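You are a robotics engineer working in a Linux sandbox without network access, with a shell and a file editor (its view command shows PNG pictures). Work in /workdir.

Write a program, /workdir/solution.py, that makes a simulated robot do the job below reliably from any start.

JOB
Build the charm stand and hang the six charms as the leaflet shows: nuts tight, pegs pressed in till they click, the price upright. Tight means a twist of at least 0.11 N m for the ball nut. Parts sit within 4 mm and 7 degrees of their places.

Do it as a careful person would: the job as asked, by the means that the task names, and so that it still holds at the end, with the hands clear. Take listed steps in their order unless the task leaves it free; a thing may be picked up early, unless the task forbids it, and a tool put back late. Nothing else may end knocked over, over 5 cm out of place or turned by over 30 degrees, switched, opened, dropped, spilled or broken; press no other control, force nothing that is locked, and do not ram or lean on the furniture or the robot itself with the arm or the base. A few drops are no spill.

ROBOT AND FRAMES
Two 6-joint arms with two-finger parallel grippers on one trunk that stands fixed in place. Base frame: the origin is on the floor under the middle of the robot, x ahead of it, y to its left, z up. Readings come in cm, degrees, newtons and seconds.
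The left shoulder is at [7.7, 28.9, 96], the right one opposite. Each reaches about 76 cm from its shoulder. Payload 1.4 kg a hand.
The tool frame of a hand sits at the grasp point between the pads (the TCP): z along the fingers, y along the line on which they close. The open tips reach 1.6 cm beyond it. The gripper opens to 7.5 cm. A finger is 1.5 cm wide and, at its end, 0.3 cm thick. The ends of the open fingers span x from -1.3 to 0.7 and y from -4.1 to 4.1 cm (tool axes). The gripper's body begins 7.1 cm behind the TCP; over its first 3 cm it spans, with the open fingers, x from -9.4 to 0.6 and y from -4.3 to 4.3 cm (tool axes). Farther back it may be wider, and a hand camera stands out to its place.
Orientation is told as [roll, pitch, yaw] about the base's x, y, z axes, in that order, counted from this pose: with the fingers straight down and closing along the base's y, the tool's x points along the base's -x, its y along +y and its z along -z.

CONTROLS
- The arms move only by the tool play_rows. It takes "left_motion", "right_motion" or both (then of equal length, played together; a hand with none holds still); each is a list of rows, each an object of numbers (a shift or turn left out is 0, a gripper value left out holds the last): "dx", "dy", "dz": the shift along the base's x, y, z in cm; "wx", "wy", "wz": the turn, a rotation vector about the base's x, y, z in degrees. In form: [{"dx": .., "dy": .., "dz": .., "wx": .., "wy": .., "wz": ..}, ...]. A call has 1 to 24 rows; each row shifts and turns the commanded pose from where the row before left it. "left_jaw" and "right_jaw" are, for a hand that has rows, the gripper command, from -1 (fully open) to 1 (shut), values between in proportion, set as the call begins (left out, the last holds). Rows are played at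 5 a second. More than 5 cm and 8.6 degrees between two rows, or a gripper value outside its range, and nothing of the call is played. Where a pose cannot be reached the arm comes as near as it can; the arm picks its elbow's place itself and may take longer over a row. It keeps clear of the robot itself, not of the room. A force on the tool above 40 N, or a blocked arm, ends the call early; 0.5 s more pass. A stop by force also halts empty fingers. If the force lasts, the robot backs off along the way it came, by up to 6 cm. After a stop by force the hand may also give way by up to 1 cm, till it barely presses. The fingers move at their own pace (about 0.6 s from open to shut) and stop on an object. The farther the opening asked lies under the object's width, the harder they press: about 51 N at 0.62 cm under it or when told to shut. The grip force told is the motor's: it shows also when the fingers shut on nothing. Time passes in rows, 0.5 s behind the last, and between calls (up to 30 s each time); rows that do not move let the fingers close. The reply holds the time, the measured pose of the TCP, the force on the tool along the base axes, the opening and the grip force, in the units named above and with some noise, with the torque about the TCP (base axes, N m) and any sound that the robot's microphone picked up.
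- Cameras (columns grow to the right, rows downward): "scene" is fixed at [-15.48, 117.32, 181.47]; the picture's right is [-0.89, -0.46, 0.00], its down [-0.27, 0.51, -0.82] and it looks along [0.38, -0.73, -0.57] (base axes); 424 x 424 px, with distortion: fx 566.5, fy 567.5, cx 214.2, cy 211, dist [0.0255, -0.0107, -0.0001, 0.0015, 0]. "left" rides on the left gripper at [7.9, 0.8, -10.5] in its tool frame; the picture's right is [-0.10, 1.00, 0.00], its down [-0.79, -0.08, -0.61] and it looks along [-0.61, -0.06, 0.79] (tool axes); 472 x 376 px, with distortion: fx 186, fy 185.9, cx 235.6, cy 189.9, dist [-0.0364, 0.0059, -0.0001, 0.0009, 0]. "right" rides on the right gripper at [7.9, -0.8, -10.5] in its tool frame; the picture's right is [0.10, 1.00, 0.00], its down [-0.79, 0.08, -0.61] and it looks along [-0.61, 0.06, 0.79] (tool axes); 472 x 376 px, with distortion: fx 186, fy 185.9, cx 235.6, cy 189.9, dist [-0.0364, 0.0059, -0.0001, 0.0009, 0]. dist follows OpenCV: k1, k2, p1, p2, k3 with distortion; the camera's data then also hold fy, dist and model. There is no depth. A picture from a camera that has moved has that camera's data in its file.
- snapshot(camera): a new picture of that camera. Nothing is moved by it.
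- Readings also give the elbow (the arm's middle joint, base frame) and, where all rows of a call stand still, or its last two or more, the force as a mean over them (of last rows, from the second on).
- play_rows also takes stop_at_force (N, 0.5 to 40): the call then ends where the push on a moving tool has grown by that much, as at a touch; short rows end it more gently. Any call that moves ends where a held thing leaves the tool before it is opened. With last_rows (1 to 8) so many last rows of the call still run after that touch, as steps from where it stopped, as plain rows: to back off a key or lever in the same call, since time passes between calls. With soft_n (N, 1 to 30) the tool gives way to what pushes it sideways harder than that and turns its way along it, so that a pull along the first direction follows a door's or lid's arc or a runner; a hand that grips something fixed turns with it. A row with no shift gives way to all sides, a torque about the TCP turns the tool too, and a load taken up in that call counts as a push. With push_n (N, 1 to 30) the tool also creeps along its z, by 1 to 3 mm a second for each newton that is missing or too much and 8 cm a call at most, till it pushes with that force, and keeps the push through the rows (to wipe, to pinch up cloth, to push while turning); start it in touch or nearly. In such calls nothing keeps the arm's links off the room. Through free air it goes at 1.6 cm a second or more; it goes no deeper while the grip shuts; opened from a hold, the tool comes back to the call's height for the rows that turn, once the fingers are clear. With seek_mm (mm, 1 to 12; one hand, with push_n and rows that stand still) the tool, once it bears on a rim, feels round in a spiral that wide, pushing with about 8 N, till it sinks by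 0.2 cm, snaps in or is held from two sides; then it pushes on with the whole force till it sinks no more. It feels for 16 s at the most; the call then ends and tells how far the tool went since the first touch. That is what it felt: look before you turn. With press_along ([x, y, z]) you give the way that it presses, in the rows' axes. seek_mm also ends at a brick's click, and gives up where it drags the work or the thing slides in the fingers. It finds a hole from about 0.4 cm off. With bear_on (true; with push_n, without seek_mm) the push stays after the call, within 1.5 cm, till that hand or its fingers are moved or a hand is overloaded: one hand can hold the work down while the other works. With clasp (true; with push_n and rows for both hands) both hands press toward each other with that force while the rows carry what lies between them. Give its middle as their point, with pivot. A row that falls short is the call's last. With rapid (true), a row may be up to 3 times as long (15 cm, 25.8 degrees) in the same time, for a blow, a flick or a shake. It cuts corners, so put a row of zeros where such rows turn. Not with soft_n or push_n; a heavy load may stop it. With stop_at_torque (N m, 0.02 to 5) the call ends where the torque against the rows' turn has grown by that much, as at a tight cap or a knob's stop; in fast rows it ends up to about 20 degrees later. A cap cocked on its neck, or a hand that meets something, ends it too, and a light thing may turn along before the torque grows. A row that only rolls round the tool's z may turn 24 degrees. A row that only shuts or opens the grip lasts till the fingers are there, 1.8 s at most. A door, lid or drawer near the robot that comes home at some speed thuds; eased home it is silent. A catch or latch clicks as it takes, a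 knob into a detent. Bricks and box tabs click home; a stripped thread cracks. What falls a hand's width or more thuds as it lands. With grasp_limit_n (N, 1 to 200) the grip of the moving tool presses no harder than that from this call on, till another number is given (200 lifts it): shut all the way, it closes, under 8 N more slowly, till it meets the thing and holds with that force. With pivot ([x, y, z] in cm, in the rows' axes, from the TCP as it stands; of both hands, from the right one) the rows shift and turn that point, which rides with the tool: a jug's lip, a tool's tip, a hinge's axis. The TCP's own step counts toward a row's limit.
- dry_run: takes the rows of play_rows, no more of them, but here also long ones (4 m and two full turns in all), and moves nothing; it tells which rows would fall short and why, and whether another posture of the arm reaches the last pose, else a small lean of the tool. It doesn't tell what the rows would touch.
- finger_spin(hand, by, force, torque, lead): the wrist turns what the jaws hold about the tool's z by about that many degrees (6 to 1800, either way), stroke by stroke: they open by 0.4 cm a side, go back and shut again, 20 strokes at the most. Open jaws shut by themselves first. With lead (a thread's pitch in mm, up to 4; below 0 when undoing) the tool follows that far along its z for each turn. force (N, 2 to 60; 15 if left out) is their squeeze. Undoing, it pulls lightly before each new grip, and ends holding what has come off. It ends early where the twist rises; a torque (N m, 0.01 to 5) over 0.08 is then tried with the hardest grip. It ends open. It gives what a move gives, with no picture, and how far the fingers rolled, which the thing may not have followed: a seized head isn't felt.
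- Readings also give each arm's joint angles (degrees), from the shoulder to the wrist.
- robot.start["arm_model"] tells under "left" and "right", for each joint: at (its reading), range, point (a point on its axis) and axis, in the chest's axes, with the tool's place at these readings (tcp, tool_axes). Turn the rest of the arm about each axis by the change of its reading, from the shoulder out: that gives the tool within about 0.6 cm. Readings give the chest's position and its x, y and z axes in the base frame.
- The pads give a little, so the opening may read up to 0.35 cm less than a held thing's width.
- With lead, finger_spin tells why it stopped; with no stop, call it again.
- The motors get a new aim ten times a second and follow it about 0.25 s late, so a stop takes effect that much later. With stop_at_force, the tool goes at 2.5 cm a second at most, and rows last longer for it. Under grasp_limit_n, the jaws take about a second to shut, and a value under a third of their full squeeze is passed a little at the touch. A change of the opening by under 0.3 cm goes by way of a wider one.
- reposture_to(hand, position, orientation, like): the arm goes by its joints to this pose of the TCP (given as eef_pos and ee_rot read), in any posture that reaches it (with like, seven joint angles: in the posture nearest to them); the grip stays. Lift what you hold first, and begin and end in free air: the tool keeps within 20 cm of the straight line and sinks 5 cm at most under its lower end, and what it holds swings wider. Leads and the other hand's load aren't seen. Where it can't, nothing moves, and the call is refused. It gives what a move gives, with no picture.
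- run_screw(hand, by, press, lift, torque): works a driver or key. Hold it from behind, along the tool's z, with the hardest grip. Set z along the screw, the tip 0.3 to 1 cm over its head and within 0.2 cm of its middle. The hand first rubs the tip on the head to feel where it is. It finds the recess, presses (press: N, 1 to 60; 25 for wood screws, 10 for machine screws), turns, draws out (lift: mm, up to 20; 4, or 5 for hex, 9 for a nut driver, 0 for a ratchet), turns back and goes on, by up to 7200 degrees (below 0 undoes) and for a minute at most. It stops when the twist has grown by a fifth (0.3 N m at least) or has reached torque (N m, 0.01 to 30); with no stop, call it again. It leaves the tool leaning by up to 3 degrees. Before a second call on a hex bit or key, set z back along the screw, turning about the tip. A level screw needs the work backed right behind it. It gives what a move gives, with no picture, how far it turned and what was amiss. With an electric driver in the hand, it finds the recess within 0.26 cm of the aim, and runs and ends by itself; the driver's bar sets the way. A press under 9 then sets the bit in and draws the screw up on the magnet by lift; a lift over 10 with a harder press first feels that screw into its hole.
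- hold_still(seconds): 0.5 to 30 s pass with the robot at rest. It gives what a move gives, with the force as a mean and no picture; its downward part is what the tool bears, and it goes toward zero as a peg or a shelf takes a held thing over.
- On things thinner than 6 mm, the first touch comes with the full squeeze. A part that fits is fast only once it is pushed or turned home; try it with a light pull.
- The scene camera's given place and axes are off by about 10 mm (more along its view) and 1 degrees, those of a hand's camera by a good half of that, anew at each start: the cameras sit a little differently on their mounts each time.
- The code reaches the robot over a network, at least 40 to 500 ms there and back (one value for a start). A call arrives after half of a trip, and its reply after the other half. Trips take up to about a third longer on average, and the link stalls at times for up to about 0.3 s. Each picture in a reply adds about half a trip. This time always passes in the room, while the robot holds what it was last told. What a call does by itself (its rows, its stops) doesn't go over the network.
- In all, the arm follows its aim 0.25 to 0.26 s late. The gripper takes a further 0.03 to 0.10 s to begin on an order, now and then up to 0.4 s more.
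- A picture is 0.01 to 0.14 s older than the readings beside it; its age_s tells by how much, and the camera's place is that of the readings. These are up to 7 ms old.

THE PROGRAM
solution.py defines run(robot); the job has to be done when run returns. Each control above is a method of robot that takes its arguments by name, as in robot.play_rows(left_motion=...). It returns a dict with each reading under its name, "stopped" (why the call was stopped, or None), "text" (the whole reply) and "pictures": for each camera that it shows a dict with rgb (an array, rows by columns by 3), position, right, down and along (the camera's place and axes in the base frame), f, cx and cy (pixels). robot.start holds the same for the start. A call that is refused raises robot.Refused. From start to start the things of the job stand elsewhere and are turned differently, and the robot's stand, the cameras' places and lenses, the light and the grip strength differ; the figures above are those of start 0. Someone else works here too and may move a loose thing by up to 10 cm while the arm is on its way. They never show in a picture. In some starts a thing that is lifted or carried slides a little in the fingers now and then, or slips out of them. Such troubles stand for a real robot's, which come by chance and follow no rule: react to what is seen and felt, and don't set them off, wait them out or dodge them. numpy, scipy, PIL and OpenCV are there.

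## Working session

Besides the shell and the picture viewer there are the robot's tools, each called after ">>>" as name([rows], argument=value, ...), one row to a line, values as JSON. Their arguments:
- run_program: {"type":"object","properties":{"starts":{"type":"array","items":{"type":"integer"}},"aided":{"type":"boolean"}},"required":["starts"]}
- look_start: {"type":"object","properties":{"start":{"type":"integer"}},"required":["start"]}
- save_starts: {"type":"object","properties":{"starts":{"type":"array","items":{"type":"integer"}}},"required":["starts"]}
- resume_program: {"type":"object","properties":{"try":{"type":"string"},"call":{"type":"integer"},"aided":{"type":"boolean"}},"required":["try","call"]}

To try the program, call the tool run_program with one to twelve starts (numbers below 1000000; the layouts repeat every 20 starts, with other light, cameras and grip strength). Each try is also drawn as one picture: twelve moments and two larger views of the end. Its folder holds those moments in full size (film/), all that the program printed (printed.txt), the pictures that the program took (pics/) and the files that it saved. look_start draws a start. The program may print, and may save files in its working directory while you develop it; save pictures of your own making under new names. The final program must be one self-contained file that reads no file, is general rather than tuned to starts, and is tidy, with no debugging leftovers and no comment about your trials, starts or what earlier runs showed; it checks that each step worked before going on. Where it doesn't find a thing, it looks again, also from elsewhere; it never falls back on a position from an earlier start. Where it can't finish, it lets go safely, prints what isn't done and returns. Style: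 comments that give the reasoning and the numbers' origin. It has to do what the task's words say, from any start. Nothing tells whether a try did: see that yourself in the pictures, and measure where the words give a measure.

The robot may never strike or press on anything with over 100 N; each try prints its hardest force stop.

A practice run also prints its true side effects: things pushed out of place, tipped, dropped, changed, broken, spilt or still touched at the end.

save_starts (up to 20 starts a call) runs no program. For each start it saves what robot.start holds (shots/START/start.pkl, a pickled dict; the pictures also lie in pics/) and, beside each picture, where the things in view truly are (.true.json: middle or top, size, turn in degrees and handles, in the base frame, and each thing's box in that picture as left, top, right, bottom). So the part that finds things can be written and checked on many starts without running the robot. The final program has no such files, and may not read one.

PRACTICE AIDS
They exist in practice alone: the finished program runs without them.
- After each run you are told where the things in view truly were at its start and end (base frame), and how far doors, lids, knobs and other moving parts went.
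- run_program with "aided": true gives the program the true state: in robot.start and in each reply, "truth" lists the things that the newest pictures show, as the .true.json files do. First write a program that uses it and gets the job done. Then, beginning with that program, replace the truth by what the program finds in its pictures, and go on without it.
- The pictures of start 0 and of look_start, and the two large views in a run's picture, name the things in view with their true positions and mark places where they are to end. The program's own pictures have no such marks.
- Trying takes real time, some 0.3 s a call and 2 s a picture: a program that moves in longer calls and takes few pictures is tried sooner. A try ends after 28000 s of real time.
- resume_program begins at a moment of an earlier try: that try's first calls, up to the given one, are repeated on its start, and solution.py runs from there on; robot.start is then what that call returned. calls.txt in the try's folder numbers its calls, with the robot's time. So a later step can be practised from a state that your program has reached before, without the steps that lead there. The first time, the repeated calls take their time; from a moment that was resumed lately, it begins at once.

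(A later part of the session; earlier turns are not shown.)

```bash
cd /workdir; grep -n "class \|def job" -A26 dev/devlog.py | cut -c1-170 | head -n 110; grep -n "self.robot\.\|grasp_limit_n=[a-z0-9]\|stop_at_torque=" solution.py | cut -c1-170
```

```text
4:class Late(BaseException): pass
5:class L: end=1e18; f=None; clock=0.0; calls=0; truth=None; quiet=False
6-def log(*a):
7-    if L.quiet: return
8-    a=[round(x,2) if isinstance(x,(float,np.floating)) else x for x in a]
9-    if L.f: print(f'[{L.calls}|{L.clock:.0f}]',*a,file=L.f,flush=True)
10-    else: print(*a)
11-import cv2,pickle,time
12-L.n=0
13-def show(K,pic,sc=2):
14-    if L.quiet: return
15-    L.n+=1
16-    log('LOOK',L.n,pic.hand,' '.join(f'{t.name.replace(" ","")}:{t.agreement:.2f}/{t.seen}' for t in K.things.values() if t.seen>5 and (t.agreement<0.6 or t.under(K.to
17-    if not L.f: return
18-    im=cv2.resize((pic.rgb[:,:,::-1]*255).astype(np.uint8),None,fx=sc,fy=sc,interpolation=cv2.INTER_CUBIC)
19-    th=list(K.things.values())+K.fingers['left']+K.fingers['right']; m=K.marks(pic,th)
20-    if len(m):
21-        uv,n,*_=K.linearise(pic,th,m); o,w,v=pic.match(m,uv,n,np.ones(len(m)))
22-        for u,k,ww,vv in zip(uv,m[:,11],w,v): cv2.circle(im,tuple(np.int32((u+.5)*sc*16-8)),9,(0,255,0) if ww>.2 else (0,0,255) if vv and k==0 else (255,128,0),-1,cv2.
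23-    os.makedirs('o',exist_ok=True); cv2.imwrite(f'o/{L.n}.jpg',im[::-1,::-1],[cv2.IMWRITE_JPEG_QUALITY,88])
24:class Spy:
25-    """Counts and logs the robot's calls."""
26-    def __init__(s,robot): s.r=robot; s.start=robot.start; s.Refused=robot.Refused; s.last=robot.start; L.truth=robot.start.get('truth')
27-    def __getattr__(s,name):
28-        def call(**k):
29-            if time.time()>L.end: raise Late()
30-            try: r=getattr(s.r,name)(**k)
31-            except s.Refused as e: log('REFUSED',name,str(e)[:200]); raise
32-            L.calls+=1; L.clock=r.get('clock',L.clock); L.truth=r.get('truth') or L.truth
33-            if 'clock' in r: s.last=r
34-            extra=[l for l in r['text'].split('\n') if l and not l.startswith(('clock','left_','right_','chest','stops so far')) and 'joints allow' not in l]
35-            if extra and name!='snapshot': log('  !!',name,' | '.join(extra)[:400])
36-            return r
37-        return call
38-import copy,traceback,sys
39-def shapes_of(K): return {**K.shapes,'F0':K.fingers['left'][0].shape,'F1':K.fingers['left'][1].shape,'F2':K.fingers['right'][0].shape,'F3':K.fingers['right'][1].shape,
40-def light(p):
41-    p=copy.copy(p); p.maps={}; p.tint=p.rgb=None; return p
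42-def write(K,extra,f):
43-    ids={id(v):k for k,v in shapes_of(K).items()}; C=copy.copy(K); C.robot=None; C.known_grips={}; C.pictures={h:light(p) for h,p in K.pictures.items()}
44:    class P(pickle.Pickler):
45-        def persistent_id(s,o): return ids.get(id(o))
46-    P(open(f,'wb')).dump((C,extra))
47-def restore(f,fresh):
48-    S=shapes_of(fresh)
49:    class U(pickle.Unpickler):
50-        def persistent_load(s,k): return S[k]
51-    K,extra=U(open(f,'rb')).load(); K.__class__=type(fresh)
52-    for k,v in fresh.__dict__.items(): K.__dict__.setdefault(k,v)
53-    K.shapes=fresh.shapes
54-    if K.motors is fresh.motors: K.motors=dict(K.q)
55-    return K,extra
56:class Still:
57:    class Refused(Exception): pass
58-    def __init__(s,st=0): s.start=pickle.load(open(f'/workdir/shots/{st}/start.pkl','rb'))
59-    def reposture_to(s,**k): raise s.Refused()
60-def dump(K,pic):
61-    if L.f:
62-        os.makedirs('o',exist_ok=True); p=copy.copy(pic); p.maps={}; p.tint=None; p.rgb=(pic.rgb*255+.5).astype(np.uint8); write(K,(p,L.truth),f'o/{L.n+1}.pkl')
63-def save(K,tag): write(K,(L.calls,L.n),f'ck_{tag}.pkl'); log('CHECKPOINT',tag,'call',L.calls)
64-def begin(robot,cls,ck=None):
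65-    L.f=open('log.txt','w'); L.t=open('trace.txt','w')
66-    if not ck: return cls(Spy(robot))
67-    K,(L.calls,L.n)=restore('/workdir/runs/'+ck+'.pkl',cls(Still())); K.robot=Spy(robot); return K
68-def trace(K,hand,aim,n):
69-    if L.f:
70-        import built; A=built.chain(hand,aim)[0]; B=built.chain(hand,K.q[hand])[0]
71-        print(f'[{L.calls}|{L.clock:.0f}]',hand,n,'aim',A[:3,3],'miss',B[:3,3]-A[:3,3],'dq',K.q[hand]-aim,'q',K.q[hand].round(),'w',K.width[hand],file=L.t,flush=True)
72-def truth(name): return [(*t['centre'],t['yaw'],t['tilt']) for t in L.truth or [] if name in t['name']]
73-def guarded(f):
74-    def run(robot):
75-        try: f(robot)
76-        except Late: log('LATE')
77-        except Exception: log('CRASH',traceback.format_exc()[-900:])
78-    return run
79-def soft(f,*a,**k):
80-    import built
81-    try: return f(*a,**k)
82-    except built.Failed as e: log('failed:',str(e)[:100])
83-def tell(K,tag,*names):
--
86:def job(robot,cls,ck=None,first=None,last=None,skip=(),ahead=None,limit=1e9):
87-    """Runs the steps with checkpoints; goes on after a failed step where it can."""
88-    import built
89-    t0=time.time(); L.end=t0+limit; K=begin(robot,cls,ck)
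90-    if not ck: K.survey(); save(K,'survey')
91-    if ahead: ahead(K)
92-    on=first is None; gave=0
93-    for what,step,*args in K.steps():
94-        what=what or 'draw'; on=on or what==first
95-        if not on or what.startswith(tuple(skip)): continue
96-        t=time.time(); log('STEP',what)
97-        try: K.attempt(step,*args); log('DONE',what,round(time.time()-t),'s cpu',round(time.process_time())); save(K,what.replace(' ','_'))
98-        except (built.Failed,KeyError) as e:
99-            log('GAVE UP',what,repr(e)); gave+=1
100-            if gave>2 or what in ('left post','right post','rail'): break
101-            for h in ('left','right'):
102-                if K.load(h): soft(K.lay_down,h)
103-            K.lost.clear()
104-        if what==last: break
105-    log('ASTRAY',K.finish()); K.robot.snapshot(camera='scene')
106-    for t in L.truth or []: log('END',t['name'],t['centre'],t['yaw'],t['tilt'])
107-    return K
1202:            self.take(self.robot.reposture_to(hand=hand, position=T[:3, 3].tolist(), orientation=angles.tolist()))
1203:        except self.robot.Refused:
1225:            reply = self.robot.play_rows(**{hand + "_motion": rows[hand][first:first + 24] for hand in rows}, **options)
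1347:        pic = self.pictures[hand] = Picture(self.robot.snapshot(camera=hand)["pictures"][hand], hand)
2050:        self.jaws(hand, 0, grasp_limit_n=200)
2136:        self.jaws(hold.hand, 0, grasp_limit_n=force)
2144:        self.jaws(hand, self.width[hand] + slack, grasp_limit_n=200)
2758:            self.jaws(hand, 0, grasp_limit_n=16 + 2 * min(idle, 3))
2762:                stopped = self.play({hand: self.swing(hand, name, np.linspace(first, last, 10)[1:], 0)}, 1, stop_at_torque=TIGHT)
3117:        self.jaws(hand, 0, grasp_limit_n=200)
3218:                self.jaws(hand, max(self.opening[hand], self.width[hand] + GAP * (self.opening[hand] == 0)), grasp_limit_n=200)
```

>>> run_program(starts=[334,335,337])

```text
start 334: the program ran to its end; ended at 2607 s after 1300 calls; force stops 0; side effects: none; picture: runs/048_start334/film.png
truly, at the start (base frame, cm): stand plinth middle [55.5, -4.7, 74.9], turned -89.0 degrees; stand post middle [55.6, 26.2, 83.5], turned -91.0 degrees; stand post middle [55.4, 19.2, 83.5], turned -91.0 degrees; peg rail middle [31.1, -0.7, 75.2], turned -94.0 degrees; star charm middle [47.6, -38.8, 77.8], turned -84.0 degrees; flower charm middle [38.1, -34.1, 77.9], turned -84.0 degrees; cloud charm middle [56.6, -37.9, 77.5], turned -84.0 degrees; butterfly charm middle [47.1, -33.2, 77.8], turned -84.0 degrees; tree charm middle [38.7, -39.7, 77.8], turned -84.0 degrees; house charm middle [56.0, -32.4, 77.8], turned -84.0 degrees; header sign middle [47.0, 22.9, 77.9], turned -91.0 degrees; price board middle [39.0, 23.0, 77.7], turned -91.0 degrees; ball nut middle [66.6, 21.8, 75.2], turned 55.0 degrees; ball nut middle [29.5, 24.9, 75.2], turned 180.0 degrees; charm peg middle [38.4, -1.9, 75.8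], turned -73.0 degrees; charm peg middle [39.5, -5.8, 75.8], turned -73.0 degrees
truly, at the end (base frame, cm): stand plinth middle [55.2, -3.1, 74.9], turned -90.0 degrees; stand post middle [57.4, 11.1, 82.9], turned -91.0 degrees; stand post middle [57.4, -17.3, 82.9], turned 89.0 degrees; peg rail middle [57.4, -3.2, 89.5], turned -90.0 degrees; star charm middle [54.6, 8.3, 87.1], turned -87.0 degrees; flower charm middle [54.6, 3.7, 86.9], turned -87.0 degrees; cloud charm middle [54.8, -0.8, 87.4], turned -89.0 degrees; butterfly charm middle [55.1, -5.4, 87.1], turned -91.0 degrees; tree charm middle [54.6, -10.1, 87.1], turned -88.0 degrees; house charm middle [54.6, -14.7, 87.1], turned -90.0 degrees; header sign middle [57.4, -3.2, 92.2], turned -90.0 degrees; price board middle [51.8, -3.1, 77.1], turned -90.0 degrees; ball nut middle [57.4, 11.1, 91.8], turned -149.0 degrees; charm peg middle [54.7, 8.3, 89.5], turned -90.0 degrees; charm peg middle [54.7, -14.7, 89.5], turned -91.0 degrees; charm peg middle [54.7, -10.1, 89.5], turned -92.0 degrees
The stand is built and the charms are hung.

start 335: the program ran to its end; ended at 2398 s after 1419 calls; force stops 0; side effects: none; picture: runs/048_start335/film.png
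truly, at the start (base frame, cm): stand plinth middle [66.0, -15.3, 74.9], turned -86.0 degrees; stand post middle [68.0, 14.8, 83.5], turned -84.0 degrees; stand post middle [68.7, 7.9, 83.5], turned -84.0 degrees; peg rail middle [38.2, -6.2, 75.2], turned -86.0 degrees; star charm middle [52.2, -46.8, 77.8], turned -77.0 degrees; flower charm middle [42.2, -43.3, 77.9], turned -77.0 degrees; cloud charm middle [61.0, -44.8, 77.5], turned -77.0 degrees; butterfly charm middle [51.0, -41.3, 77.8], turned -77.0 degrees; tree charm middle [43.4, -48.7, 77.8], turned -77.0 degrees; house charm middle [59.8, -39.4, 77.8], turned -77.0 degrees; header sign middle [59.9, 10.5, 77.9], turned -84.0 degrees; price board middle [51.9, 9.7, 77.7], turned -84.0 degrees; ball nut middle [46.3, -1.2, 75.2], turned 146.0 degrees; ball nut middle [44.0, 17.6, 75.2], turned -100.0 degrees; charm peg middle [54.8, -9.0, 75.8], turned -98.0 degrees; charm peg middle [54.2, -13.0, 75.8], turned -98.0 degrees
truly, at the end (base frame, cm): stand plinth middle [62.1, -12.8, 74.9], turned -100.0 degrees; stand post middle [66.9, 0.8, 82.9], turned -102.0 degrees; stand post middle [61.7, -27.2, 82.9], turned -102.0 degrees; peg rail middle [64.3, -13.3, 89.5], turned -100.0 degrees; star charm middle [63.7, -1.5, 87.0], turned -96.0 degrees; flower charm middle [63.0, -6.0, 87.0], turned -100.0 degrees; cloud charm middle [62.3, -10.6, 87.4], turned -98.0 degrees; butterfly charm middle [61.3, -15.1, 87.0], turned -99.0 degrees; tree charm middle [60.6, -19.6, 87.0], turned -101.0 degrees; house charm middle [59.4, -24.1, 87.0], turned -99.0 degrees; header sign middle [64.4, -13.3, 92.2], turned -100.0 degrees; price board middle [58.8, -12.2, 77.1], turned -100.0 degrees; ball nut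 middle [61.7, -27.2, 91.8], turned 100.0 degrees; ball nut middle [66.8, 0.8, 91.8], turned 163.0 degrees; charm peg middle [63.7, -1.5, 89.5], turned -100.0 degrees; charm peg middle [61.2, -15.0, 89.4], turned -104.0 degrees
The stand is built and the charms are hung.

start 337: the program ran to its end; ended at 2097 s after 1142 calls; force stops 0; side effects: none; picture: runs/048_start337/film.png
truly, at the start (base frame, cm): stand plinth middle [53.9, -9.0, 74.9], turned -81.0 degrees; stand post middle [63.4, 23.8, 83.5], turned -89.0 degrees; stand post middle [63.5, 16.8, 83.5], turned -89.0 degrees; peg rail middle [31.7, -13.2, 75.2], turned -96.0 degrees; star charm middle [43.2, -40.6, 77.8], turned -90.0 degrees; flower charm middle [34.2, -35.0, 77.9], turned -90.0 degrees; cloud charm middle [52.2, -40.7, 77.5], turned -90.0 degrees; butterfly charm middle [43.2, -35.1, 77.8], turned -90.0 degrees; tree charm middle [34.2, -40.6, 77.8], turned -90.0 degrees; house charm middle [52.2, -35.1, 77.8], turned -90.0 degrees; header sign middle [55.0, 20.1, 77.9], turned -89.0 degrees; price board middle [47.0, 20.0, 77.7], turned -89.0 degrees; ball nut middle [31.1, 6.6, 75.2], turned -65.0 degrees; ball nut middle [31.3, 16.3, 75.2], turned 52.0 degrees; charm peg middle [41.9, -1.2, 75.8], turned -95.0 degrees; charm peg middle [41.5, -5.3, 75.8], turned -95.0 degrees
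truly, at the end (base frame, cm): stand plinth middle [50.8, -6.8, 74.9], turned -99.0 degrees; stand post middle [55.2, 6.8, 82.9], turned -99.0 degrees; stand post middle [50.8, -21.2, 82.9], turned 169.0 degrees; peg rail middle [53.0, -7.2, 89.5], turned -99.0 degrees; star charm middle [52.0, 4.6, 87.0], turned -97.0 degrees; flower charm middle [51.6, 0.0, 87.0], turned -99.0 degrees; cloud charm middle [51.0, -4.5, 87.4], turned -98.0 degrees; butterfly charm middle [50.2, -9.0, 87.1], turned -98.0 degrees; tree charm middle [49.4, -13.7, 87.1], turned -99.0 degrees; house charm middle [48.4, -18.2, 87.1], turned -96.0 degrees; header sign middle [53.1, -7.2, 92.2], turned -99.0 degrees; price board middle [47.5, -6.2, 77.1], turned -99.0 degrees; ball nut middle [50.7, -21.2, 91.8], turned 119.0 degrees; ball nut middle [55.2, 6.8, 91.8], turned -52.0 degrees; charm peg middle [49.3, -13.6, 89.5], turned -99.0 degrees; charm peg middle [52.2, 4.6, 89.5], turned -101.0 degrees
The stand is built and the charms are hung.
```

```bash
cd /workdir; cmp solution.py /tmp/sol_048.py && echo same; for s in 334 335 337; do echo "== $s"; cat runs/048_start$s/printed.txt; grep -v "play_rows$\|snapshot$\|reposture_to$" runs/048_start$s/calls.txt | head -n 12; ls runs/048_start$s/film | tr '\n' ' '; done
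```

```text
same
== 334
The stand is built and the charms are hung.
00_0s.png 01_57s.png 02_137s.png 03_221s.png 04_353s.png 05_557s.png 06_863s.png 07_1071s.png 08_1328s.png 09_1640s.png 10_2132s.png 11_2607s.png == 335
The stand is built and the charms are hung.
00_0s.png 01_53s.png 02_130s.png 03_205s.png 04_330s.png 05_516s.png 06_795s.png 07_992s.png 08_1229s.png 09_1523s.png 10_2083s.png 11_2398s.png == 337
The stand is built and the charms are hung.
00_0s.png 01_49s.png 02_97s.png 03_169s.png 04_279s.png 05_452s.png 06_737s.png 07_912s.png 08_1130s.png 09_1393s.png 10_1712s.png 11_2097s.png 
```

View /workdir/runs/048_start334/film.png

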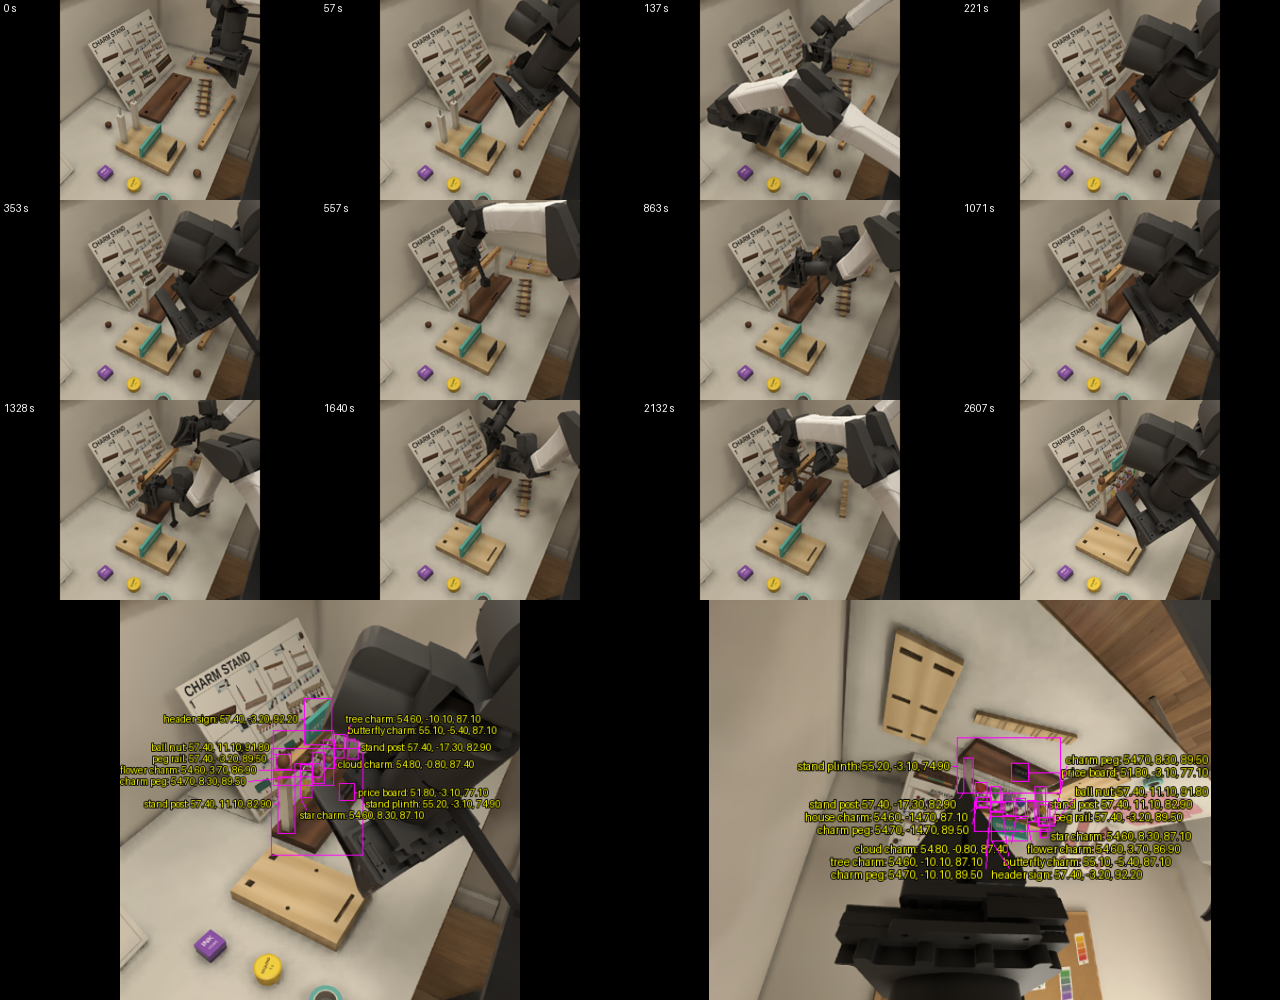

